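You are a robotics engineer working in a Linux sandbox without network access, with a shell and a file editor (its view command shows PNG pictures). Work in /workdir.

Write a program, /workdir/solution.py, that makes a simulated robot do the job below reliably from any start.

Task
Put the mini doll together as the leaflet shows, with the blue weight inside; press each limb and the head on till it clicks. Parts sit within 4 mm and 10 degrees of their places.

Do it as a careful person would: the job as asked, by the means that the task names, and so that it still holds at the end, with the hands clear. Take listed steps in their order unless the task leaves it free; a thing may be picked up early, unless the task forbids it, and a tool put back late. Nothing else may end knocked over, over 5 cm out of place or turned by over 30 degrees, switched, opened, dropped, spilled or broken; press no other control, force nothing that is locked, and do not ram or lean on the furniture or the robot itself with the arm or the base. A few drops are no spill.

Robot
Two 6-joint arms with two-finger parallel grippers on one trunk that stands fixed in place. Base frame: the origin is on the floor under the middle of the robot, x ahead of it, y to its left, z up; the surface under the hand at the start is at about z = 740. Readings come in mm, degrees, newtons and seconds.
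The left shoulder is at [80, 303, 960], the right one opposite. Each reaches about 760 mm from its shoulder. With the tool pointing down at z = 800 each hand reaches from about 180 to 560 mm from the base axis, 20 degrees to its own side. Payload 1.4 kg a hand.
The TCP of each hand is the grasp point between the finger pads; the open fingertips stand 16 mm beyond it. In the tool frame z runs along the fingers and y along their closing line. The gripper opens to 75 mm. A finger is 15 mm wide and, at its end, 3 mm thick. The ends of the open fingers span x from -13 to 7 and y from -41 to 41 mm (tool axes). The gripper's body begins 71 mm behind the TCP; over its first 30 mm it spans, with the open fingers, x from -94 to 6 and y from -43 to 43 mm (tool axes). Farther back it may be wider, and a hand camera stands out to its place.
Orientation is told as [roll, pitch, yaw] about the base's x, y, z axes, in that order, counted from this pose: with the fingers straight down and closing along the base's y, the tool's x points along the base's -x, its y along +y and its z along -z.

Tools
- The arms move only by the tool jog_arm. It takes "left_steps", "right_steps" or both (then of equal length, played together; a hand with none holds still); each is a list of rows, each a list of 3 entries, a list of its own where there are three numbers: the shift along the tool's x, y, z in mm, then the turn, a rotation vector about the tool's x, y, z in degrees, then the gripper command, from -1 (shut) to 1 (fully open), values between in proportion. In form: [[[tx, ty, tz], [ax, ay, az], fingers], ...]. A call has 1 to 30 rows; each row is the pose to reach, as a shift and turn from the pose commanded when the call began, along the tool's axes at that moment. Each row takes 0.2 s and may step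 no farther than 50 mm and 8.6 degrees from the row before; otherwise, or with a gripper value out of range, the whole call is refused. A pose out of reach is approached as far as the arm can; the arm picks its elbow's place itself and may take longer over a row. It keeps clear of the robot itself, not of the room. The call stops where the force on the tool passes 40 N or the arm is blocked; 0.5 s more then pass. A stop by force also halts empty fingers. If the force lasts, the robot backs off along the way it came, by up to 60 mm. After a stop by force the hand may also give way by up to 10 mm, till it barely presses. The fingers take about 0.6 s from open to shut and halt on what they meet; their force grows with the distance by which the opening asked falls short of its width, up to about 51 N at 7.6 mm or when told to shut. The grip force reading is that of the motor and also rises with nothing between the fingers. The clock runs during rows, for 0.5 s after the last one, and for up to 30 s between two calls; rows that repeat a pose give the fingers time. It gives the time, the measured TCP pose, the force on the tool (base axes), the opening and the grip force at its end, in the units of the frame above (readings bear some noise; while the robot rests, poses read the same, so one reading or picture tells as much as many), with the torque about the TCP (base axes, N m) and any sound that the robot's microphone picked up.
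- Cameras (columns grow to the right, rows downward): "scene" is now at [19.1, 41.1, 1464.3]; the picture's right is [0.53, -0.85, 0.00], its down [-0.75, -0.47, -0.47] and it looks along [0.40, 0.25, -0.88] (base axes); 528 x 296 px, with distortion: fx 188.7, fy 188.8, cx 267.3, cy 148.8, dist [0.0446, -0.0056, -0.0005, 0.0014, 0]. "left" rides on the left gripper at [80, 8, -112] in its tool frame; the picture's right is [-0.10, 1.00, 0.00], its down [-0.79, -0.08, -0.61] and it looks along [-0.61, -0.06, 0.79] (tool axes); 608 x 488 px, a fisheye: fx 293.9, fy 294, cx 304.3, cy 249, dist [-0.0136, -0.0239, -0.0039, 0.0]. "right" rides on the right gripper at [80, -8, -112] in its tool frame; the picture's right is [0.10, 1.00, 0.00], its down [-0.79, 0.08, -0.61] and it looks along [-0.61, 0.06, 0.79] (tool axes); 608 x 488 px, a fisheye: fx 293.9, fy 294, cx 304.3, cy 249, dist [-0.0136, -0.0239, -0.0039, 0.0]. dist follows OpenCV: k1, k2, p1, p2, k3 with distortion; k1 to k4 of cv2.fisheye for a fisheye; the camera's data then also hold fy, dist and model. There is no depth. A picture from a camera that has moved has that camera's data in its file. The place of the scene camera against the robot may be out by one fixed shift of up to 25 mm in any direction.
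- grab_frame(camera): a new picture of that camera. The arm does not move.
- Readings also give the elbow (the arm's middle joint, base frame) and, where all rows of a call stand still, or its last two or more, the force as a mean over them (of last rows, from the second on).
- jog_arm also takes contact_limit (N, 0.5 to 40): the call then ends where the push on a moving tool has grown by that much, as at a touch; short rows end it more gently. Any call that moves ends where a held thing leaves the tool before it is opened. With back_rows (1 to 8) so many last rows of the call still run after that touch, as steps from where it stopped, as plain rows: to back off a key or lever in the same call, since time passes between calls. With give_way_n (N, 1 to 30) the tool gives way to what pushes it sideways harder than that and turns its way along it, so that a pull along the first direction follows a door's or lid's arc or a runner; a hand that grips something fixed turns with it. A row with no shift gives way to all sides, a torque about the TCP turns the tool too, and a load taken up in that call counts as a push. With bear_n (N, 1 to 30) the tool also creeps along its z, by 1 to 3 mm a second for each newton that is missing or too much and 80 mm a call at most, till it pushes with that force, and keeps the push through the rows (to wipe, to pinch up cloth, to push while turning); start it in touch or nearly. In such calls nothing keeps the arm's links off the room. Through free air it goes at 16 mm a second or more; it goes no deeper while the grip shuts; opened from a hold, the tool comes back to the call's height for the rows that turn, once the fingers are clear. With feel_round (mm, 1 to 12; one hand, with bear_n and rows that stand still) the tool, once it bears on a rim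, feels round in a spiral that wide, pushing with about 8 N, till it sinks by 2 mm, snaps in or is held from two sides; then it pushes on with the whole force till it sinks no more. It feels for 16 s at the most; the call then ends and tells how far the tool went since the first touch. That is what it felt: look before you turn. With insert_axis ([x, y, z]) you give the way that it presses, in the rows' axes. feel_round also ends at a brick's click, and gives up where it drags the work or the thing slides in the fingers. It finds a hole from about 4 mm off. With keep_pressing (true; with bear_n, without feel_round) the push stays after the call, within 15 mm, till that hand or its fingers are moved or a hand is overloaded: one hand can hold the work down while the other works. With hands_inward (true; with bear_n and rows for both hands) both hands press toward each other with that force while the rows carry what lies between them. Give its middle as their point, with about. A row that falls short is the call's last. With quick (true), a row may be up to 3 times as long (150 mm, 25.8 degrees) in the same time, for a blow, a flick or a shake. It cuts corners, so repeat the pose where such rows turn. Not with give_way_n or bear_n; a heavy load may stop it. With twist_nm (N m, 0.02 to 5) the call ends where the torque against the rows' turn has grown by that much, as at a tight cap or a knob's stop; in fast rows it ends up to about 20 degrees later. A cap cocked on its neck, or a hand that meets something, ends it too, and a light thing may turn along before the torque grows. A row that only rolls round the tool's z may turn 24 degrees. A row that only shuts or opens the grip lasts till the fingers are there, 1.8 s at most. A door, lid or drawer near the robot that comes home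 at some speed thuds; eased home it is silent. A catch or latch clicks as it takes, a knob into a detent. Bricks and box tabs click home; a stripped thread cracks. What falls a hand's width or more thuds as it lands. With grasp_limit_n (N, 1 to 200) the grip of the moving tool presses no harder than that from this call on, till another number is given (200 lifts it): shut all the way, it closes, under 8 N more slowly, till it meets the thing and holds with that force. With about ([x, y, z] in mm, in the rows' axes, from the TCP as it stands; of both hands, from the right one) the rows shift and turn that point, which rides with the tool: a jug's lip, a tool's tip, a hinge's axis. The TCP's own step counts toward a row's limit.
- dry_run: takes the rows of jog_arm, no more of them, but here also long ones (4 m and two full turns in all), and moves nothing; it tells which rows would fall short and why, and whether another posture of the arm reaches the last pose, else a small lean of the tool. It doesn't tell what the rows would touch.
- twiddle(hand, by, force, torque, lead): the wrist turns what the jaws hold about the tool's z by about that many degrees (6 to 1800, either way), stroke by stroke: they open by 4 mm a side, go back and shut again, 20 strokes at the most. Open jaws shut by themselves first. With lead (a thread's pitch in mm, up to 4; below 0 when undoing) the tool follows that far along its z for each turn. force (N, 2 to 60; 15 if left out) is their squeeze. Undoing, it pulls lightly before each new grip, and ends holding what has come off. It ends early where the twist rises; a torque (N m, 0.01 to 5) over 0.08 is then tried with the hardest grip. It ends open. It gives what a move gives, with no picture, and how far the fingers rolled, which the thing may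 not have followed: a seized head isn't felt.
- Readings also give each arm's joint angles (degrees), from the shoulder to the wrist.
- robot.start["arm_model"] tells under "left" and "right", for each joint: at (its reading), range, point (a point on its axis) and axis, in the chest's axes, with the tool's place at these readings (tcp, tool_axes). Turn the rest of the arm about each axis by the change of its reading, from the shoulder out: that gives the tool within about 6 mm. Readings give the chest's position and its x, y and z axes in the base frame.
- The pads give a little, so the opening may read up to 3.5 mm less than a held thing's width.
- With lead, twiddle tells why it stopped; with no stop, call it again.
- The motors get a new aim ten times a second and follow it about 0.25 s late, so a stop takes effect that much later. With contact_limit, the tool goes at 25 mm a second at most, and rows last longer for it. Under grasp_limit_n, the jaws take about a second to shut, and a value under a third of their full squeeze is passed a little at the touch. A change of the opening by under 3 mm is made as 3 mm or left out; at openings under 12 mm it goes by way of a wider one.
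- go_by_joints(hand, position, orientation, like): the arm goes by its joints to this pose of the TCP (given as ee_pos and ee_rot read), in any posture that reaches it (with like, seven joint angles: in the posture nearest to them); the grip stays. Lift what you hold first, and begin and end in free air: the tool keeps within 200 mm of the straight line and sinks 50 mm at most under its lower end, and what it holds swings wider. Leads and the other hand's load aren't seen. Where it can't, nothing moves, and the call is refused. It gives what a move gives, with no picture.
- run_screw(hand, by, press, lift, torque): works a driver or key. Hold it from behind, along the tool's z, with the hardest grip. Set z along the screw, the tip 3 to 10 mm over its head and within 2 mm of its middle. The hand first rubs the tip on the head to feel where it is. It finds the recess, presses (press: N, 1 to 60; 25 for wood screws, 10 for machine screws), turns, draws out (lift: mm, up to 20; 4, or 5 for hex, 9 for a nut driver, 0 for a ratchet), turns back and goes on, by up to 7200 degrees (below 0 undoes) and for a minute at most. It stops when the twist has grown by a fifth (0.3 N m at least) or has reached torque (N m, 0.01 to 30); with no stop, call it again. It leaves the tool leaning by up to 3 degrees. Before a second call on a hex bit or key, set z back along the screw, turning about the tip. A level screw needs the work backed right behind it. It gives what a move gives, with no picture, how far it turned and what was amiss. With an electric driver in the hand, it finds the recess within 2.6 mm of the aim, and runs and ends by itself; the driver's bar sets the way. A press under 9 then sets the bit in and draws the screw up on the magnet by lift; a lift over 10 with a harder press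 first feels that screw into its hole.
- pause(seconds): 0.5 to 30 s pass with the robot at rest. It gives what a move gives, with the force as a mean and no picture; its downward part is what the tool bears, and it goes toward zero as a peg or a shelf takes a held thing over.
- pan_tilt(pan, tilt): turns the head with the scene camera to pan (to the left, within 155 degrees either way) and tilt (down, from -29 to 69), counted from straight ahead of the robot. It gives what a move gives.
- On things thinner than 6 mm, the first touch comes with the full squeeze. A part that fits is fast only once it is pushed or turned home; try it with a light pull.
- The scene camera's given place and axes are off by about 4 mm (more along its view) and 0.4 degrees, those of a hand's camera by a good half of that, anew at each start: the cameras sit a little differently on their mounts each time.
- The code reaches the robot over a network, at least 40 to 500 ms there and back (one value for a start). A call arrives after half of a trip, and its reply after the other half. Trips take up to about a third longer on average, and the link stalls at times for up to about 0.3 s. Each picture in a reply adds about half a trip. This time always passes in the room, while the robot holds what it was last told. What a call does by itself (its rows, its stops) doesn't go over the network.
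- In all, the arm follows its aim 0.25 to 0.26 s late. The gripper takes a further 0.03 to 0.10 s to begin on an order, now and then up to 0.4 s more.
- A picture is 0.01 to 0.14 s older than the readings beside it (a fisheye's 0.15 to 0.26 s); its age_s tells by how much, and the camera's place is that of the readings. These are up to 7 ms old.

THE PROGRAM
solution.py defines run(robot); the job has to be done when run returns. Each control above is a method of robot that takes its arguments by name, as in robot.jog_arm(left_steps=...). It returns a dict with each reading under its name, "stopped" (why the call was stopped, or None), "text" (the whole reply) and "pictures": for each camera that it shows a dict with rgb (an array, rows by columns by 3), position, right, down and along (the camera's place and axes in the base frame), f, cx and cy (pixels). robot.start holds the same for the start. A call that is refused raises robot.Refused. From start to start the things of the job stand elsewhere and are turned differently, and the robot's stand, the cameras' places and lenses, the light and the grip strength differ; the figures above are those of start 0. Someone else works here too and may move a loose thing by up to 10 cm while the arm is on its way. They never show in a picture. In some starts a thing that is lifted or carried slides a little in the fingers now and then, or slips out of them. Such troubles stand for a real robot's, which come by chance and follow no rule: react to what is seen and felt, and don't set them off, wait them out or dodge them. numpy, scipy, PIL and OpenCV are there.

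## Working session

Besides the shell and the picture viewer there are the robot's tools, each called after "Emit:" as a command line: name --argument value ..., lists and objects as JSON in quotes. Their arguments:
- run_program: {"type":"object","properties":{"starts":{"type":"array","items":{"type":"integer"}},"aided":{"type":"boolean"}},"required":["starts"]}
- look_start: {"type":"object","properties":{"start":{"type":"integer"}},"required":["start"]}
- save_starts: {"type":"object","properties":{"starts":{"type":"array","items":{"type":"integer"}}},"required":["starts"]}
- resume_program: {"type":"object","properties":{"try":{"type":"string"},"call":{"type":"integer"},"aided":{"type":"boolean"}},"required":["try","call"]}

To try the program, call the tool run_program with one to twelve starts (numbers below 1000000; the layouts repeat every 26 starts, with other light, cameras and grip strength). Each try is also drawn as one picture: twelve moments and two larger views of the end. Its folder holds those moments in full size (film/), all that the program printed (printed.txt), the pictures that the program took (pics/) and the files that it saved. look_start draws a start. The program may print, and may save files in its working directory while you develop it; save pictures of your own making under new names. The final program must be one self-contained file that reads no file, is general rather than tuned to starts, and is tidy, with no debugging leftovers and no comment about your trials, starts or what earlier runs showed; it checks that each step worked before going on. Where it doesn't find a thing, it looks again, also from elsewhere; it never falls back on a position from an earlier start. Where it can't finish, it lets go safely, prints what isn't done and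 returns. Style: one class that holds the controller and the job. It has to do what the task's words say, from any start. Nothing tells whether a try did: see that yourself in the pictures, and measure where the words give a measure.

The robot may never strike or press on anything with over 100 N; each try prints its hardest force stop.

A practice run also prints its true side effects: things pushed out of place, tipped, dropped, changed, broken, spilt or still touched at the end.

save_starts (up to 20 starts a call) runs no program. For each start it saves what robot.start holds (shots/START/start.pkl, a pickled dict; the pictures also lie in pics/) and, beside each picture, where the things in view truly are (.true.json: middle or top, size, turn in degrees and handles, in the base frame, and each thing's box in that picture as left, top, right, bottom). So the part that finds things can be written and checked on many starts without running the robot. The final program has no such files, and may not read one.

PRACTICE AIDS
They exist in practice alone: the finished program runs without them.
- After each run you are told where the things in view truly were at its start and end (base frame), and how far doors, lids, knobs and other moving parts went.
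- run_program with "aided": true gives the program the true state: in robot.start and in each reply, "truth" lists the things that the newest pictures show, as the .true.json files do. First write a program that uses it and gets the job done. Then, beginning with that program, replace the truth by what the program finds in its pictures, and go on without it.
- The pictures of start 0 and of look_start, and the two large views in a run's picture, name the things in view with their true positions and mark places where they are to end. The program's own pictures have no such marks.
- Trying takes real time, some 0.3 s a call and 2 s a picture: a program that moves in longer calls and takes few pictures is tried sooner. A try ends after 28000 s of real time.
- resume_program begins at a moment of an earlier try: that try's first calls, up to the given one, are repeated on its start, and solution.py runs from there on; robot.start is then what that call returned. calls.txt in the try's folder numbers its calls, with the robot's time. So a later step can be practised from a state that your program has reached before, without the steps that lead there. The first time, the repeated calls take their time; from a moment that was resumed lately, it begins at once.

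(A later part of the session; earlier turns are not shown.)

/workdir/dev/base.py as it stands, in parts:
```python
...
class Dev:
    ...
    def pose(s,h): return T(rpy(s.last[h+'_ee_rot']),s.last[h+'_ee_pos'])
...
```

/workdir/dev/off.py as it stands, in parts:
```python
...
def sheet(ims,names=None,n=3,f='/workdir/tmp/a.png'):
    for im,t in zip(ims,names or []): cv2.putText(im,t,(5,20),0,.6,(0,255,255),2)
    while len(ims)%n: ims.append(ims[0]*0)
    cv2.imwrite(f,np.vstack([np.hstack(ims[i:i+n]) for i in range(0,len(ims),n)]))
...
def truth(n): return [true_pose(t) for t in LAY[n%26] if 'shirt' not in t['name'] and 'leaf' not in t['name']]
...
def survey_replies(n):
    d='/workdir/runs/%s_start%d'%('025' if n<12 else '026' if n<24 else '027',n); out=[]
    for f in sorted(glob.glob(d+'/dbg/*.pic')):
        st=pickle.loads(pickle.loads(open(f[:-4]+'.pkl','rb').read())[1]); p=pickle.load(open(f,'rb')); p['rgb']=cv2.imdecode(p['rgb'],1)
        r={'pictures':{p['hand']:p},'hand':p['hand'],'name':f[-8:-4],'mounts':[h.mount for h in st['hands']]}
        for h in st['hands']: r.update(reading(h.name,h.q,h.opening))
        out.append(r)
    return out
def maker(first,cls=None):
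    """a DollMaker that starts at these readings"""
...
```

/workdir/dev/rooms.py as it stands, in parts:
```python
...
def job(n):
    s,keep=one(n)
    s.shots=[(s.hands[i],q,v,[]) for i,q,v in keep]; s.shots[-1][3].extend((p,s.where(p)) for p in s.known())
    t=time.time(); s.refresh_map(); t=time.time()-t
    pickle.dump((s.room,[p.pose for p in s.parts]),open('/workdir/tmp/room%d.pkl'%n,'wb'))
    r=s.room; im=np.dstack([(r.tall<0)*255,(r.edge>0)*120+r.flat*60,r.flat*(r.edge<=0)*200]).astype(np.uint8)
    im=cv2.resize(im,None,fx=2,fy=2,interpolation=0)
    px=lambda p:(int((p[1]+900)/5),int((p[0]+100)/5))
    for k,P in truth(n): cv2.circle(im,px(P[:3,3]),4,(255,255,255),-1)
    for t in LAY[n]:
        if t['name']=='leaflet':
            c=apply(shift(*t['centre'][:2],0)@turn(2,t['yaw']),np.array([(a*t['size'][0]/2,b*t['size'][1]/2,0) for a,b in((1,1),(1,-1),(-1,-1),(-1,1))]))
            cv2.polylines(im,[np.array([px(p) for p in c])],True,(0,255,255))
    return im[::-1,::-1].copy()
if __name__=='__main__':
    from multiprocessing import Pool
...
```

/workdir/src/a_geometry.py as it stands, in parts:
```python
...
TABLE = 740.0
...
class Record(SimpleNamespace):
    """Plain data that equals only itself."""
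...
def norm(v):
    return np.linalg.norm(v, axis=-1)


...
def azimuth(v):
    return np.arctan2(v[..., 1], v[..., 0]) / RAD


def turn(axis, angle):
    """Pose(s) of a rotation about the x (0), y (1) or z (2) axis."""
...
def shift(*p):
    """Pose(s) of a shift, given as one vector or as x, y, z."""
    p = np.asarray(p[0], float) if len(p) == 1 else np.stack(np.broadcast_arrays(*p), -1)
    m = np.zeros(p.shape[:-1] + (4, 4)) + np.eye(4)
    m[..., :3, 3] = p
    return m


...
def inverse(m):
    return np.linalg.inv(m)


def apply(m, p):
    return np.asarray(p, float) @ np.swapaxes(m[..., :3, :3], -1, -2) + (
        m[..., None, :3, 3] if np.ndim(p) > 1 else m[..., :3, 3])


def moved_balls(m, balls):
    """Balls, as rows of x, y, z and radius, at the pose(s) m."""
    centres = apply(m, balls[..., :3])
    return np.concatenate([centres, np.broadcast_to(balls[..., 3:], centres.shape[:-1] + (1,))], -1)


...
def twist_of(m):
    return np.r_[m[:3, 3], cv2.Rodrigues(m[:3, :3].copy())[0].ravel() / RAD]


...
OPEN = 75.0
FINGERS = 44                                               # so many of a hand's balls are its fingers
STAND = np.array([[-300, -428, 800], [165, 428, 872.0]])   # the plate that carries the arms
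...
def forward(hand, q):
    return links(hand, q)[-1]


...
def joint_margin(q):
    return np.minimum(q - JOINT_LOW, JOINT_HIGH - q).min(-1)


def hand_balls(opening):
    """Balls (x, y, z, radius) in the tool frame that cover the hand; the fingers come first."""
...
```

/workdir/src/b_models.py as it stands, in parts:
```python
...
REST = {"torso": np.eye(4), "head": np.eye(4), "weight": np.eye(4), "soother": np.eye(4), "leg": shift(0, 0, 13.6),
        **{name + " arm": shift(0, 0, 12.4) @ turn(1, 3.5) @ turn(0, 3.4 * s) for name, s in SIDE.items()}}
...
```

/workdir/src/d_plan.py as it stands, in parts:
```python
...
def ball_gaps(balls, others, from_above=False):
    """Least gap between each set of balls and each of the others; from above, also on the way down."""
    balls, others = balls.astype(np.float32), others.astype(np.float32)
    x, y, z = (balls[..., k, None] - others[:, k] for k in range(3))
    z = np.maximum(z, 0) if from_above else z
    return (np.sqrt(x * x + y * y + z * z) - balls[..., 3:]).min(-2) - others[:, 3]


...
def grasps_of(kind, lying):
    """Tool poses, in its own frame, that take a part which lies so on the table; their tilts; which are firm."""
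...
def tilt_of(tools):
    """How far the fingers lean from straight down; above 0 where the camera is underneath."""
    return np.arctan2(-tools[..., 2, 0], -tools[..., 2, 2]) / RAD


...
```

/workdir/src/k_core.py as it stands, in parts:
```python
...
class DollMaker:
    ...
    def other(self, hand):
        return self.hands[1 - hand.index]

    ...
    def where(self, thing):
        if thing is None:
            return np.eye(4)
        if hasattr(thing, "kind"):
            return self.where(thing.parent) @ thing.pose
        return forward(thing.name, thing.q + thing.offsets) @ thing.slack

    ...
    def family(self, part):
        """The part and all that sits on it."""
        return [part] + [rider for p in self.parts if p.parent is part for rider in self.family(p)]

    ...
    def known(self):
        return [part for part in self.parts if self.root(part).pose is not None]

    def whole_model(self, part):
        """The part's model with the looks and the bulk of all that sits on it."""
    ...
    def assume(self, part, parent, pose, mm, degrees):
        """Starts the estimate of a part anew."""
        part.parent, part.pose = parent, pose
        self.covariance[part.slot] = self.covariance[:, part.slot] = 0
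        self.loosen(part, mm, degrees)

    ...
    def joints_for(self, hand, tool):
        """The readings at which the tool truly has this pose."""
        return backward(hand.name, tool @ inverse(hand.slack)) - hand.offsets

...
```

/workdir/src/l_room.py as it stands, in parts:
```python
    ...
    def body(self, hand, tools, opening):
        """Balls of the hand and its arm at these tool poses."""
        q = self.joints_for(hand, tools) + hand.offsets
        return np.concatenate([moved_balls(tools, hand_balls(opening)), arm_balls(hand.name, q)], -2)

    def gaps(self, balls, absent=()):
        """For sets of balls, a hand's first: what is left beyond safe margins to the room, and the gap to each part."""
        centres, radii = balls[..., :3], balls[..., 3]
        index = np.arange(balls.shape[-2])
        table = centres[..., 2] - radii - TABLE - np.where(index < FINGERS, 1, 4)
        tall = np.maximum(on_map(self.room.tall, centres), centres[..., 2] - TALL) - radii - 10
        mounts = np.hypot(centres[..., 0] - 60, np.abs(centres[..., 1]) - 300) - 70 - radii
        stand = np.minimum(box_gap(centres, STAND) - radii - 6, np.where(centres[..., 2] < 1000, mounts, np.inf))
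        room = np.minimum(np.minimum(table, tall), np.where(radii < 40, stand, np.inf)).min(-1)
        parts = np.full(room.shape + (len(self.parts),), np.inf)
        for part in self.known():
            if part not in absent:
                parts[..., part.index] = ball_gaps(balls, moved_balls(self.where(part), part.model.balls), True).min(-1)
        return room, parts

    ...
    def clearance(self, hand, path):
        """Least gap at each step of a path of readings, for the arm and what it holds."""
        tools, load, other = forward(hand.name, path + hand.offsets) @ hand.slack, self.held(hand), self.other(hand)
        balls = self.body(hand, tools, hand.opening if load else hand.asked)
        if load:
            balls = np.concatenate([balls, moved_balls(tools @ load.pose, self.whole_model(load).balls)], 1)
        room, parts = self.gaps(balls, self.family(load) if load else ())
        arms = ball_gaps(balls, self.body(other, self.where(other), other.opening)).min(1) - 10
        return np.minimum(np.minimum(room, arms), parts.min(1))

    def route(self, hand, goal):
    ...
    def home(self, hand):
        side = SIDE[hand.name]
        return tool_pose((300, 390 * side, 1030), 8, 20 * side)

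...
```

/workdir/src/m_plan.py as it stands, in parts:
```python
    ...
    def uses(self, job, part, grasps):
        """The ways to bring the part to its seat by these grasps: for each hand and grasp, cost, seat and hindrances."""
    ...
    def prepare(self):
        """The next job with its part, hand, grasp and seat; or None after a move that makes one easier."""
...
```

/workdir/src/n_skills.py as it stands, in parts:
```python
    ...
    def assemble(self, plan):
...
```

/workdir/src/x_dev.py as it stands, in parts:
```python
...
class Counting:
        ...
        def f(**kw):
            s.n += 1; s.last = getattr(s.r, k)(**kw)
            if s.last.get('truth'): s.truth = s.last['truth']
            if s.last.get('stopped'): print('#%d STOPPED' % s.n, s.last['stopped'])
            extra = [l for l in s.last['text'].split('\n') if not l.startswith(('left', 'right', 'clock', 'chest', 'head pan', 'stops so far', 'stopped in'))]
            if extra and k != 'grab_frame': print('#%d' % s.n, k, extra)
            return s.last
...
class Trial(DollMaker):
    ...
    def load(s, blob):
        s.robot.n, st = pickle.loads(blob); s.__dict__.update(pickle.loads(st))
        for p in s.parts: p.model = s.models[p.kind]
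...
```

View /workdir/tmp/a.png

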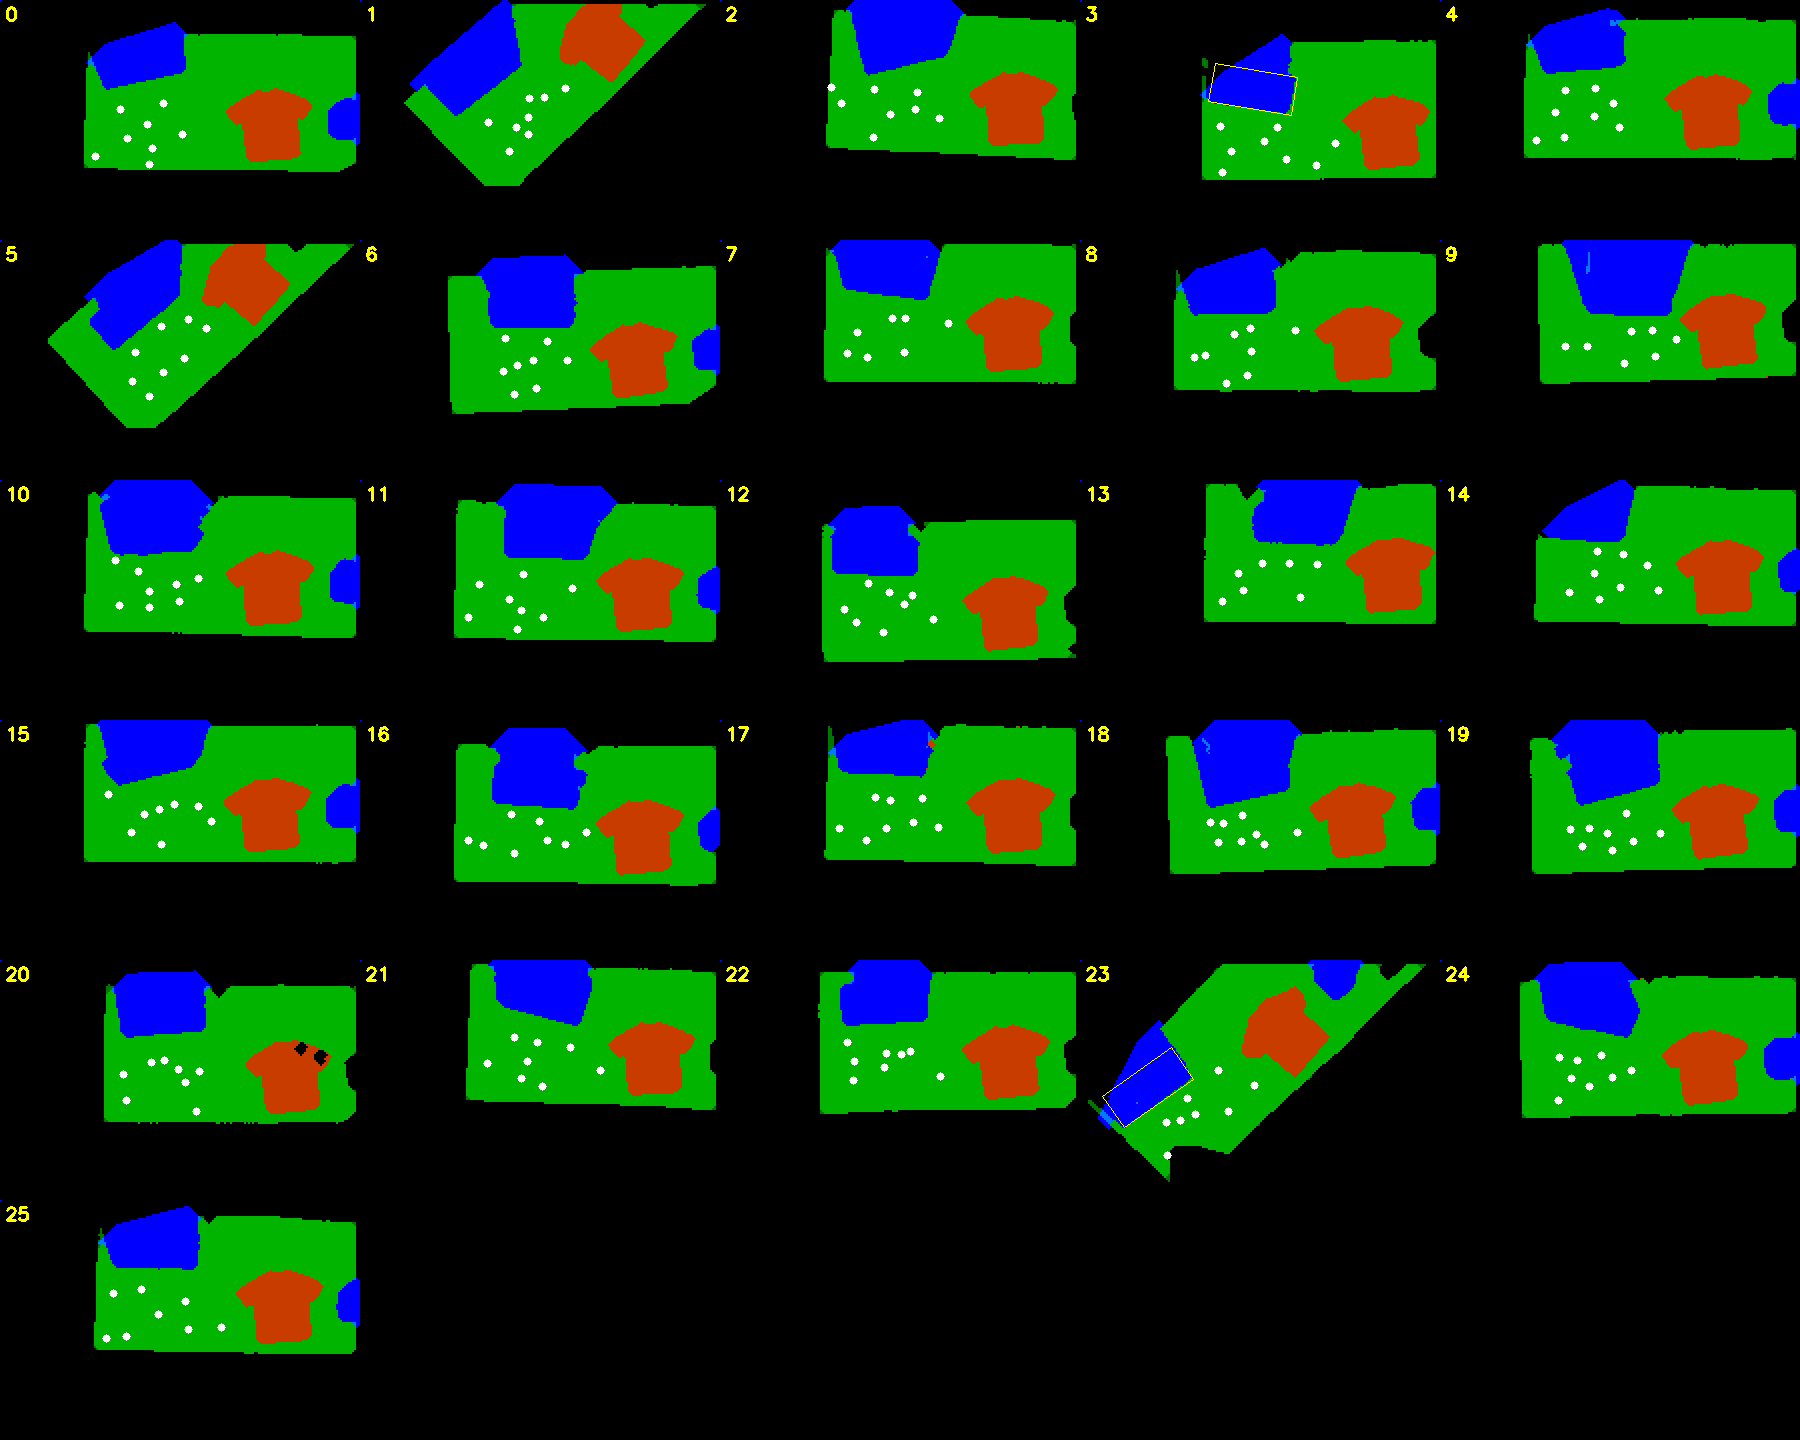

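```bash
cd /workdir/dev; cat > fake.py <<'E'
from off import *
import time,traceback
class Fake(DollMaker):
    def setup(s,n,seed=0):
        s.room,poses=pickle.load(open('/workdir/tmp/room%d.pkl'%n,'rb')); s.log=[]; s.n=n; s.film=[]; s.random=np.random.default_rng(seed); s.calls=0; s.looks=0
        T=truth(n); d=np.median([min((p[:3,3]-P[:3,3] for k,P in T),key=norm) for p in poses if p is not None],0)*(1,1,0)
        for p,P in zip(s.parts,poses):
            if P is None: P=shift(d)@max((Q for k,Q in T if k==p.kind),key=lambda Q:min(norm(Q[:3,3]+d-x[:3,3]) for x in poses if x is not None))
            P=shift(P[0,3],P[1,3],TABLE)@turn(2,azimuth(P[:3,0]))@REST[p.kind]; s.assume(p,None,P,1,1)
        for h in s.hands: h.q=s.joints_for(h,s.home(h)); h.command=forward(h.name,h.q); h.parked=True; h.adrift=False; h.band*=0
    def survey(s): pass
    def refresh_map(s): pass
    def put_on_table(s,part):
        P=s.where(part)
        if (P@inverse(REST[part.kind]))[2,2]>.9: part.pose=shift(P[0,3],P[1,3],TABLE)@turn(2,azimuth(P[:3,0]))@REST[part.kind]
    def look(s,hand,*w,**k):
        s.looks+=1
        for p in s.parts: p.fit=Record(good=True)
        return True
    def follow(s,hand,path,learn=True,extra=0):
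        s.calls+=1; m=joint_margin(path).min()
        if m<0: s.log.append('LIMIT%.0f'%m)
        hand.q=path[-1].copy(); hand.command=forward(hand.name,hand.q); hand.opening=hand.asked or 20; return True
    def play(s,plans,**o): s.sounds='snap'; return True
    def strain(s,*a): return np.zeros(6)
    def set_grip(s,hand,o,**k): hand.asked=o; hand.opening=o or 20; return True
    def shot(s): s.film.append(([(p.kind,moved_balls(s.where(p),p.model.balls)) for p in s.known()],[s.body(h,s.where(h),h.opening) for h in s.hands],s.log[-1]))
    def pick(s,hand,part,grasp):
        s.log.append('%s:%s(%d)'%(hand.name[0].upper(),part.kind.replace('left ','l').replace('right ','r'),round(float(tilt_of(s.where(part)@grasp))))); super().pick(hand,part,grasp); s.shot()
    def put_down(s,hand,part,st):
        s.log[-1]+='>%d,%d,%d'%(st[0,3],st[1,3],azimuth(st[:3,0])); super().put_down(hand,part,st); s.shot()
    def engage(s,plan):
        super().engage(plan); s.log[-1]+='*%d%s'%(tilt_of(s.where(plan.hand)),'' if len(plan.watchers)>1 else ' NOOBS'); s.shot()
        g=ball_gaps(*[s.body(h,s.where(h),h.opening) for h in s.hands]).min()
        if g<10: s.log.append('ARMS%.0f'%g)
    def route(s,hand,goal):
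        path=super().route(hand,goal); c=s.clearance(hand,path).min()
        if c<3: s.log.append('CLOSE%.0f'%c)
        return path
def draw(s):
    ims=[]
    for parts,hands,name in s.film:
        r=s.room; im=cv2.resize(np.dstack([(r.tall<0)*155,(r.edge>0)*60+r.flat*30,r.flat*(r.edge<=0)*100]).astype(np.uint8)[10:95,45:145],None,fx=4,fy=4,interpolation=0)
        def circ(b,c,t): 
            for x,y,z,q in b: cv2.circle(im,(int((y+455)*.4),int((x+5)*.4)),int(q*.4),c,t)
        for k,b in parts: circ(b,{'weight':(255,100,0),'soother':(255,255,0),'torso':(255,255,255),'head':(50,80,160)}.get(k,(120,160,255)),-1)
        for b in hands: circ(b[::2],(160,160,160),1)
        ims.append(im[::-1,::-1].copy())
    sheet(ims,[f[2] for f in s.film],n=5)
def job(n,seed=0,show=False):
    s=maker(survey_replies(0)[0],Fake); s.setup(n,seed); t=time.time()
    try:
        for i in range(30):
            if not s.jobs: break
            plan=s.prepare()
            if plan: s.assemble(plan)
    except Setback as e:
        s.log.append('SETBACK %s'%e)
        if show: traceback.print_exc()
    print('%2d %3.0fs moves %d left %d |'%(n,time.time()-t,sum('>' in l for l in s.log),len(s.jobs)),' '.join(s.log),flush=True)
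    if show: draw(s); print(s.calls,s.looks)
    return s
def j2(n): job(n%26,n//26)
if __name__=='__main__':
    if len(sys.argv)==2: job(int(sys.argv[1])%26,int(sys.argv[1])//26,True)
    else:
        from multiprocessing import Pool
        Pool(2).map(j2,[int(a) for a in sys.argv[1:]] or range(26),1)
E
export OMP_NUM_THREADS=1 OPENBLAS_NUM_THREADS=1; time python3 fake.py 0
```

```text
 0   2s moves 1 left 7 | L:torso(24)>400,68,167 SETBACK the place for the torso is taken
6 6Traceback (most recent call last):
  File "/workdir/dev/fake.py", line 55, in job
    plan=s.prepare()
  File "all", line 1625, in prepare
  File "all", line 1616, in place_doll
  File "all", line 1560, in move
  File "/workdir/dev/fake.py", line 31, in put_down
    s.log[-1]+='>%d,%d,%d'%(st[0,3],st[1,3],azimuth(st[:3,0])); super().put_down(hand,part,st); s.shot()
                                                                ~~~~~~~~~~~~~~~~^^^^^^^^^^^^^^
  File "all", line 1718, in put_down
off.Setback: the place for the torso is taken

real	0m2.824s
user	0m2.744s
sys	0m0.076s
```

```bash
cd /workdir; python3 - <<'E'
p='src/l_room.py'; s=open(p).read()
s=s.replace('''        index = np.arange(balls.shape[-2])
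        table = centres[..., 2] - radii - TABLE - np.where(index < FINGERS, 1, 4)
''','''        index = np.arange(balls.shape[-2])
        table = centres[..., 2] - radii - TABLE - np.select([index < FINGERS, index < HAND], [1, 4], -np.inf)
''')
s=s.replace('''        balls = self.body(hand, tools, hand.opening if load else hand.asked)
        if load:
            balls = np.concatenate([balls, moved_balls(tools @ load.pose, self.whole_model(load).balls)], 1)
        room, parts = self.gaps(balls, self.family(load) if load else ())
        arms = ball_gaps(balls, self.body(other, self.where(other), other.opening)).min(1) - 10
        return np.minimum(np.minimum(room, arms), parts.min(1))
''','''        balls, floor = self.body(hand, tools, hand.opening if load else hand.asked), np.full(len(path), np.inf)
        if load:
            model = self.whole_model(load)
            balls = np.concatenate([balls, moved_balls(tools @ load.pose, model.balls)], 1)
            floor = apply(tools @ load.pose, model.hull)[..., 2].min(1) - TABLE
        room, parts = self.gaps(balls, self.family(load) if load else ())
        arms = ball_gaps(balls, self.body(other, self.where(other), other.opening)).min(1) - 10
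        return np.min([room, floor, arms, parts.min(1)], 0)
''')
open(p,'w').write(s)
p='src/a_geometry.py'; s=open(p).read()
s=s.replace("FINGERS = 44                                               # so many of a hand's balls are its fingers","FINGERS, HAND = 44, 69                                     # so many balls cover the fingers, and the whole hand")
open(p,'w').write(s)
E
cd dev; python3 -c "
from off import *
print(len(hand_balls(50)))"; export OMP_NUM_THREADS=1 OPENBLAS_NUM_THREADS=1; time python3 fake.py | sort -n
```

```text
69
 0  24s moves 27 left 4 | L:torso(24)>400,68,167 L:weight(16)*15 L:leg(40)*39 R:torso(24) CLOSE-8>467,-150,178 R:leg(40)*40 L:larm(32) CLOSE-8>426,3,-21 L:larm(24)>421,6,-134 L:larm(24)>421,-5,169 R:larm(24)>415,9,-120 R:larm(24)>426,10,146 R:larm(24)>418,-1,-141 L:larm(24)>416,-1,-134 L:larm(24)>424,3,52 L:larm(24)>415,-1,156 L:larm(24)>420,5,100 R:larm(16)>416,0,79 L:larm(16)>420,4,-144 L:larm(24)>418,-3,-162 L:larm(16)>414,-4,63 R:larm(24)>408,4,67 R:larm(16)>417,11,113 L:larm(24)>417,-3,-165 R:larm(24)>420,4,150 L:larm(24)>419,-3,118 L:larm(24)>426,-3,99 L:larm(24)>411,2,117 L:larm(24)>423,0,-175 R:larm(24)>415,3,-126 R:larm(24)>418,7,-145 L:larm(24)>416,0,123
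 1   3s moves 1 left 7 | L:torso(24)>483,124,174 L:weight(16) LIMIT-3 SETBACK no free way for the right hand
 2   2s moves 1 left 7 | L:torso(24)>500,177,178 L:weight(40) SETBACK no free way for the right hand
 3   3s moves 1 left 6 | L:torso(24)>472,181,-179 L:weight(16) LIMIT-1*16 NOOBS R:leg(8) SETBACK no free way for the right hand
 4   3s moves 1 left 7 | L:torso(24)>425,79,-173 L:weight(40) SETBACK no free way for the right hand
 5   3s moves 1 left 7 | R:torso(24)>404,45,-153 L:weight(16) SETBACK no free way for the left hand
 6   3s moves 1 left 7 | R:torso(24)>395,-87,172 L:weight(24) LIMIT-4 SETBACK no free way for the right hand
 7   3s moves 2 left 4 | L:torso(24)>515,62,-175 L:weight(64)>594,159,-43 L:weight(24) LIMIT-4*24 L:leg(40)*40 R:leg(40) CLOSE-20*39 SETBACK no way to move the left arm
 8   2s moves 1 left 7 | L:torso(24)>476,159,174 L:weight(16) SETBACK no free way for the right hand
 9  17s moves 27 left 4 | R:torso(24)>511,-105,-171 R:weight(16) LIMIT-4*15 L:leg(40)*40 R:leg(40) CLOSE-15*39 L:torso(40) CLOSE-8>548,113,179 R:larm(32)>454,7,9 R:larm(24)>445,-9,9 R:larm(24)>436,-12,-3 R:larm(24)>443,-10,-11 R:larm(24)>442,-8,20 L:larm(24)>454,3,-16 R:larm(24)>447,-7,-20 R:larm(24)>446,-3,15 R:larm(24)>443,-8,15 L:larm(24)>450,-10,44 R:larm(24)>454,1,-36 R:larm(24)>449,1,-40 L:larm(24)>458,0,-13 L:larm(24)>451,-15,41 R:larm(24)>432,-8,-23 R:larm(24)>427,0,-34 R:larm(24)>449,0,2 L:larm(24)>452,-5,27 L:larm(24)>448,-20,25 R:larm(24)>448,-2,-2 R:larm(24)>447,-5,-32 R:larm(24)>448,-1,-1 L:larm(24)>442,-2,17 L:larm(24)>456,0,10 L:larm(24)>441,1,-18
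10   3s moves 1 left 7 | L:torso(24)>460,78,167 L:weight(16) LIMIT-3 SETBACK no free way for the right hand
11  21s moves 27 left 4 | L:torso(32)>538,66,-177 L:weight(24) LIMIT-4*23 R:leg(40)*39 L:leg(40) CLOSE-8*39 L:torso(24) CLOSE-15>487,85,179 R:larm(48)>432,-12,-59 L:larm(24)>427,-8,-42 L:larm(24)>409,-18,-81 L:larm(24)>428,-10,-72 L:larm(24)>421,-24,-61 R:larm(24)>426,-15,-102 R:larm(24)>414,-16,-134 L:larm(8)>421,-18,-39 L:larm(24)>425,-24,-82 L:larm(24)>418,-15,-9 R:larm(24)>417,-26,-12 R:larm(24)>432,-31,-15 L:larm(24)>423,-24,-56 L:larm(24)>428,-15,-36 L:larm(24)>420,-14,-89 L:larm(24)>422,-17,28 L:larm(24)>438,-7,-67 L:larm(24)>427,-11,-72 L:larm(24)>434,-3,-67 L:larm(24)>437,-17,-14 R:larm(24)>420,-13,-4 L:larm(24)>426,-14,-73 L:larm(24)>422,-19,-56 L:larm(24)>436,-9,-41 L:larm(24)>420,-6,-68
12  30s moves 27 left 4 | L:torso(24)>451,119,-170 L:weight(16)*15 NOOBS L:leg(40) CLOSE3 CLOSE2*39 R:leg(40) CLOSE-7*40 R:larm(24) CLOSE-8>420,-5,-86 R:larm(24)>424,-4,-117 R:larm(24)>421,-26,-59 L:larm(24)>412,-3,-7 R:larm(24)>418,-17,28 L:larm(24)>416,3,-62 L:larm(24)>409,-1,10 L:larm(24)>408,0,-73 L:larm(24)>431,-7,-20 L:larm(24)>436,-2,-55 L:larm(24)>422,-4,-53 L:larm(24)>429,6,-67 L:larm(24)>423,1,3 L:larm(24)>436,7,-36 R:larm(24)>414,0,-4 L:larm(24)>411,-6,-68 L:larm(24)>413,-6,-44 R:larm(24)>414,0,-15 R:larm(24)>414,1,1 L:larm(24)>426,-2,-1 L:larm(24)>422,-5,28 L:larm(24)>415,-12,-51 R:larm(24)>424,-2,14 L:larm(24)>422,13,-54 R:larm(24)>435,2,-94 R:larm(24)>410,7,-85
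13  16s moves 27 left 4 | L:torso(32)>517,-20,169 L:weight(56)*56 R:leg(40)*40 L:leg(40) CLOSE-16*40 R:larm(40) CLOSE-8>461,-107,-26 R:larm(24)>455,-113,10 R:larm(24)>451,-109,15 R:larm(24)>456,-98,-17 L:larm(32)>453,-97,-1 L:larm(32)>454,-98,-16 R:larm(24)>465,-108,-35 R:larm(24)>462,-110,0 R:larm(32)>457,-98,-5 L:larm(32)>454,-108,-22 R:larm(24)>462,-107,16 R:larm(24)>456,-119,-41 R:larm(24)>464,-112,-6 R:larm(24)>468,-117,-11 R:larm(24)>441,-106,-17 R:larm(24)>471,-109,-43 R:larm(24)>465,-105,-52 R:larm(24)>465,-111,-3 R:larm(24)>460,-118,-10 R:larm(24)>457,-113,3 R:larm(24)>471,-107,-7 L:larm(32)>477,-107,-37 R:larm(16)>477,-106,-49 R:larm(16)>473,-114,-62 R:larm(24)>455,-107,-26 L:larm(32)>462,-96,-18
14  16s moves 27 left 4 | R:torso(24)>540,-141,-178 L:weight(64)>467,-75,38 R:weight(24)*24 NOOBS L:leg(40)*40 R:leg(40) CLOSE-12*40 R:torso(32) CLOSE-14>557,-53,174 R:torso(32)>507,-174,-179 R:larm(48)>452,9,-55 L:larm(24)>448,-8,-2 L:larm(24)>447,-3,18 R:larm(24)>447,-22,11 R:larm(24)>446,-8,-23 L:larm(24)>450,-12,-34 R:larm(24)>453,-21,10 R:larm(24)>440,5,-16 L:larm(24)>442,-7,-33 R:larm(24)>453,-7,-18 L:larm(24)>459,2,-14 R:larm(24)>448,-1,10 R:larm(24)>449,-11,-30 L:larm(24)>448,8,3 L:larm(24)>452,-2,-14 L:larm(24)>452,7,-12 L:larm(24)>452,-21,51 R:larm(24)>439,5,-25 R:larm(24)>449,-4,-3 L:larm(24)>444,-6,-36 R:larm(24)>443,-7,-30 R:larm(24)>449,-10,-26 L:larm(24)>447,-19,16
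15   3s moves 1 left 6 | L:torso(16)>513,48,-166 L:weight(48)*48 L:leg(40) SETBACK no free way for the right hand
16  24s moves 27 left 4 | L:torso(24)>413,102,176 L:weight(16)*15 R:leg(48) CLOSE-12*48 L:leg(40) CLOSE-0*40 L:larm(48) CLOSE-8>417,0,2 R:larm(24)>426,0,-10 R:larm(24)>425,-7,65 R:larm(24)>423,3,37 R:larm(24)>426,4,-39 L:larm(24)>415,-4,-20 L:larm(24)>429,-3,-3 L:larm(24)>412,-11,-42 R:larm(24)>422,5,-14 R:larm(24)>414,0,8 R:larm(24)>420,-7,55 R:larm(24)>413,0,-40 L:larm(24)>413,3,-35 R:larm(24)>420,-15,62 R:larm(24)>415,6,-43 L:larm(24)>414,-9,12 R:larm(24)>408,-8,-47 R:larm(24)>420,-5,37 R:larm(24)>424,-3,1 L:larm(24)>422,0,-41 L:larm(24)>413,-2,-58 L:larm(16)>425,6,0 R:larm(24)>422,-16,63 R:larm(24)>406,0,-53 R:larm(16)>420,-7,-82 R:larm(16)>426,-5,-106
17  17s moves 27 left 4 | L:torso(24)>483,38,160 L:torso(24)>515,-4,179 L:weight(56)*56 R:leg(40)*39 L:torso(24) CLOSE-8>531,170,173 L:leg(40)*40 R:head(24) CLOSE-20>453,79,136 R:larm(40)>466,-19,-4 R:larm(24)>459,-25,-30 L:larm(24)>453,-17,-26 L:larm(24)>459,-5,-38 R:larm(24)>453,-19,-43 R:larm(24)>458,-18,-7 L:larm(24)>455,-15,-24 R:larm(24)>451,-14,-31 R:larm(24)>440,-10,-28 L:larm(24)>448,-5,-50 R:larm(24)>467,-17,-12 L:larm(24)>468,-26,-22 R:larm(24)>461,-32,57 R:larm(24)>462,-19,39 L:larm(24)>462,-28,-35 L:larm(24)>458,-11,-27 L:larm(24)>455,-33,-3 L:larm(24)>462,-19,-38 R:larm(24)>461,-3,-47 R:larm(24)>467,-18,5 L:larm(24)>466,-5,-55 R:larm(24)>466,-17,-21 R:larm(24)>459,-11,-9
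18   2s moves 1 left 7 | L:torso(16)>500,127,-179 L:weight(24) SETBACK no free way for the right hand
19  20s moves 27 left 4 | L:torso(32)>559,53,178 L:weight(32) LIMIT-4*31 L:leg(40)*40 L:leg(24) CLOSE-15>455,257,-131 R:leg(40)*40 L:rarm(24) CLOSE-12>426,1,-130 R:rarm(24)>413,-13,-89 L:rarm(24)>415,-16,-100 L:rarm(24)>432,-35,-116 L:rarm(24)>413,-29,-82 L:rarm(24)>405,-23,-84 L:rarm(24)>417,-23,-71 L:rarm(24)>406,-33,-83 L:rarm(24)>409,-23,-113 L:rarm(24)>424,-31,-120 L:rarm(24)>413,-43,-64 L:rarm(24)>429,-45,-54 L:rarm(24)>413,-48,-77 L:rarm(24)>422,-15,-108 L:rarm(24)>419,-30,-90 L:rarm(24)>420,-37,-79 L:rarm(24)>408,-17,-90 L:rarm(24)>409,-13,-97 R:rarm(24)>420,-27,-136 L:rarm(24)>413,-2,-131 L:rarm(24)>414,-25,-73 L:rarm(24)>424,-27,-102 L:rarm(24)>424,-24,-106 L:rarm(24)>410,-11,-108 R:rarm(24)>419,-12,-80
20  24s moves 27 left 4 | L:torso(24)>423,175,-167 L:weight(16)*16 NOOBS R:leg(40)*39 L:leg(48) CLOSE-8 CLOSE-13*47 R:larm(24) CLOSE-6>428,-5,-57 L:larm(24)>415,0,-50 L:larm(24)>423,-1,-29 L:larm(24)>425,2,-119 R:larm(24)>420,1,136 R:larm(16)>420,0,-40 L:larm(24)>422,-6,-135 R:larm(24)>421,-11,-110 R:larm(24)>417,-4,-155 R:larm(24)>420,-11,-159 R:larm(24)>418,-12,175 R:larm(24)>418,-1,-109 L:larm(24)>422,2,8 R:larm(24)>408,6,93 R:larm(24)>422,-4,132 R:larm(24)>417,-2,-84 R:larm(24)>413,2,-171 R:larm(24)>421,-6,-78 L:larm(24)>414,-5,-17 L:larm(24)>421,-3,-19 L:larm(24)>415,0,-23 L:larm(24)>417,9,-13 R:larm(24)>424,4,-1 R:larm(24)>419,0,134 R:larm(24)>420,0,97 L:larm(16)>407,8,175
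21  16s moves 27 left 4 | L:weight(16) LIMIT-4*15 R:leg(40)*39 L:leg(40) CLOSE-19*40 R:larm(48) CLOSE-12>459,-33,-57 L:larm(24)>455,-35,-19 R:larm(24)>441,-33,3 R:larm(24)>463,-34,30 L:larm(24)>453,-26,0 R:larm(24)>459,-40,-1 R:larm(24)>447,-45,45 R:larm(24)>451,-45,37 L:larm(24)>458,-37,-41 L:larm(24)>443,-48,-27 R:larm(24)>443,-40,-32 R:larm(24)>456,-27,-6 L:larm(24)>445,-48,22 L:larm(24)>473,-22,-44 L:larm(24)>469,-35,-61 L:larm(24)>454,-25,-1 R:larm(24)>443,-43,-15 R:larm(24)>440,-44,21 L:larm(24)>446,-45,-34 R:larm(24)>447,-44,21 L:larm(24)>455,-27,-45 R:larm(24)>440,-35,-15 R:larm(24)>456,-34,-55 R:larm(24)>445,-39,13 R:larm(24)>463,-32,25 R:larm(24)>457,-31,-42 R:larm(24)>448,-25,-23
22  22s moves 27 left 4 | R:torso(24)>478,-184,174 L:weight(48) LIMIT-4*47 L:leg(40)*40 R:leg(40) CLOSE-12*40 R:torso(24) CLOSE-8>473,-197,179 R:larm(32)>430,2,-71 L:larm(24)>428,0,37 R:larm(24)>422,-9,25 R:larm(24)>421,0,73 R:larm(24)>432,3,46 R:larm(24)>420,3,73 R:larm(24)>423,1,93 R:larm(24)>415,-1,80 R:larm(24)>423,2,98 R:larm(24)>422,11,-14 L:larm(24)>435,-3,-55 R:larm(24)>416,3,78 R:larm(24)>423,4,85 R:larm(24)>419,0,-42 R:larm(24)>423,1,31 R:larm(24)>422,5,82 R:larm(24)>412,9,21 R:larm(24)>422,-4,62 R:larm(24)>419,-5,50 R:larm(24)>415,7,-23 R:larm(24)>427,-8,45 R:larm(24)>413,-5,18 R:larm(24)>425,0,111 R:larm(24)>416,0,10 L:larm(24)>420,-4,41
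23  25s moves 27 left 4 | L:torso(24)>471,18,-167 L:weight(-16)*-16 R:leg(40)*40 L:leg(40) CLOSE-8*40 L:larm(32) CLOSE-8>441,90,151 L:larm(32)>423,99,66 L:larm(24)>427,111,115 L:larm(24)>406,99,58 L:larm(24)>426,105,115 L:larm(24)>412,103,109 L:larm(24)>437,103,89 L:larm(24)>409,90,98 L:larm(24)>409,97,70 L:larm(24)>424,111,118 L:larm(24)>409,96,66 L:larm(24)>434,108,112 L:larm(24)>427,100,126 L:larm(24)>425,107,63 L:larm(24)>420,90,109 L:larm(24)>423,103,106 L:larm(24)>431,93,124 L:larm(24)>427,98,140 L:larm(24)>413,102,90 L:larm(24)>427,96,101 L:larm(24)>424,95,102 L:larm(24)>425,99,118 L:larm(24)>439,97,96 L:larm(24)>404,93,142 L:larm(24)>410,103,72 L:larm(24)>439,105,118
24   3s moves 1 left 7 | L:torso(8)>439,146,-177 L:weight(16) SETBACK no free way for the right hand
25  20s moves 27 left 4 | R:torso(24)>475,-197,178 L:weight(48) LIMIT-4*48 R:leg(40)*40 L:leg(40) CLOSE-15*39 R:larm(24) CLOSE-15>425,9,21 R:larm(24)>431,-1,55 R:larm(24)>421,0,11 R:larm(24)>424,-6,106 R:larm(24)>424,-4,101 R:larm(24)>416,-6,-52 L:larm(24)>409,3,18 L:larm(24)>417,0,26 R:larm(24)>419,-1,-15 R:larm(24)>422,5,48 L:larm(24)>418,1,24 R:larm(24)>425,0,122 R:larm(24)>422,-3,96 R:larm(24)>419,-2,68 R:larm(24)>423,-3,-40 L:larm(24)>420,0,35 R:larm(24)>426,-6,105 R:larm(24)>423,-2,102 R:larm(24)>418,-3,38 L:larm(24)>414,-12,-21 L:larm(24)>419,5,-39 L:larm(24)>417,0,25 R:larm(24)>413,0,76 R:larm(24)>418,-4,97 R:larm(24)>410,-9,91 R:larm(24)>415,-5,118
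real	2m49.662s
user	5m25.154s
sys	0m0.478s
```

```bash
cd /workdir/dev; cat > t16.py <<'E'
from fake import *
s=maker(survey_replies(0)[0],Fake); s.setup(21)
part=s.parts[5]; pose=s.where(part); g=grasps_of(part.kind,pose)
h=s.hands[1]
tools=pose@g.tools
room,parts=s.gaps(s.body(h,tools,HOLDS[part.kind][0]))
q=s.joints_for(h,tools)
for k in range(len(tools)):
    if g.tilts[k]>=24 and g.firm[k] and g.tools[k][0,2]<0: print(k,g.tilts[k],apply(g.tools[k],(1,0,9)),'room %.1f own %.1f'%(room[k],parts[k,5]),'margin %.0f'%joint_margin(q[k]),q[k].round())
job=s.jobs[3]; u=s.uses(job,part,g); print(u.cost.min(1))
site=s.where(s.torso); print(twist_of(site))
tools=site@job.seats@g.tools
room,parts=s.gaps(s.body(h,tools,HOLDS[part.kind][0])); q=s.joints_for(h,tools)
for k in range(len(tools)):
    if g.tilts[k]>=24 and g.firm[k] and g.tools[k][0,2]<0: print(k,tilt_of(tools[k]).round(),'room %.1f torso %.1f'%(room[k],parts[k,0]),'margin %.0f'%joint_margin(q[k]),q[k].round())
E
python3 t16.py
```

```text
15 24 [12. -0. -0.] room 2.6 own 5.5 margin -4 [ 22.  86.  14.  67.  70. -57.]
17 32 [12. -0. -0.] room 2.5 own 4.4 margin -4 [ 20.  87.  14.  63.  62. -57.]
19 40 [12. -0. -0.] room 2.5 own 3.2 margin -4 [ 18.  88.  14.  58.  55. -56.]
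21 48 [12. -0. -0.] room 2.5 own 2.2 margin -4 [ 17.  89.  14.  52.  48. -55.]
23 56 [12.  0. -0.] room -12.4 own 0.1 margin -4 [ 15.  91.  14.  44.  41. -52.]
25 64 [12. -0. -0.] room -33.2 own -1.9 margin -4 [ 13.  93.  14.  35.  34. -47.]
41 24 [15. -0. -0.] room 2.5 own 3.0 margin -4 [ 22.  86.  14.  67.  70. -57.]
43 32 [15.  0. -0.] room 2.3 own 2.1 margin -4 [ 20.  87.  14.  63.  62. -57.]
45 40 [15. -0. -0.] room 2.3 own 1.0 margin -4 [ 18.  88.  14.  58.  55. -56.]
47 48 [15. -0. -0.] room 2.3 own -0.0 margin -4 [ 16.  89.  14.  52.  48. -55.]
49 56 [15. -0. -0.] room -12.6 own -1.0 margin -4 [ 15.  91.  14.  45.  41. -52.]
51 64 [15. -0.  0.] room -33.4 own -2.7 margin -4 [ 13.  93.  14.  35.  34. -47.]
[ inf 0.01]
[ 504.63   75.79  740.      0.      0.   -174.99]
15 20.0 room 57.6 torso 12.8 margin -4 [ 35.  79.  14.  75.  73. -44.]
17 28.0 room 57.5 torso 13.9 margin 25 [ 33.  65.  43.  54.  67. -44.]
19 36.0 room 57.4 torso 14.4 margin 42 [ 31.  57.  60.  40.  61. -43.]
21 44.0 room 57.4 torso 14.6 margin 52 [ 29.  53.  72.  26.  54. -42.]
23 53.0 room 52.9 torso 14.4 margin 46 [ 27.  50.  81.  13.  48. -39.]
25 60.0 room 32.1 torso 14.2 margin 40 [ 26.  49.  89.  -2.  42. -34.]
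41 20.0 room 57.6 torso 15.3 margin -4 [ 35.  79.  14.  75.  73. -44.]
43 28.0 room 57.5 torso 15.6 margin 27 [ 33.  64.  45.  54.  67. -44.]
45 36.0 room 57.4 torso 15.9 margin 43 [ 31.  57.  61.  39.  61. -44.]
47 44.0 room 57.4 torso 16.0 margin 52 [ 29.  53.  73.  26.  54. -42.]
49 53.0 room 52.9 torso 15.7 margin 46 [ 27.  50.  82.  13.  48. -39.]
51 60.0 room 32.1 torso 15.4 margin 40 [ 25.  49.  90.  -2.  42. -35.]
```

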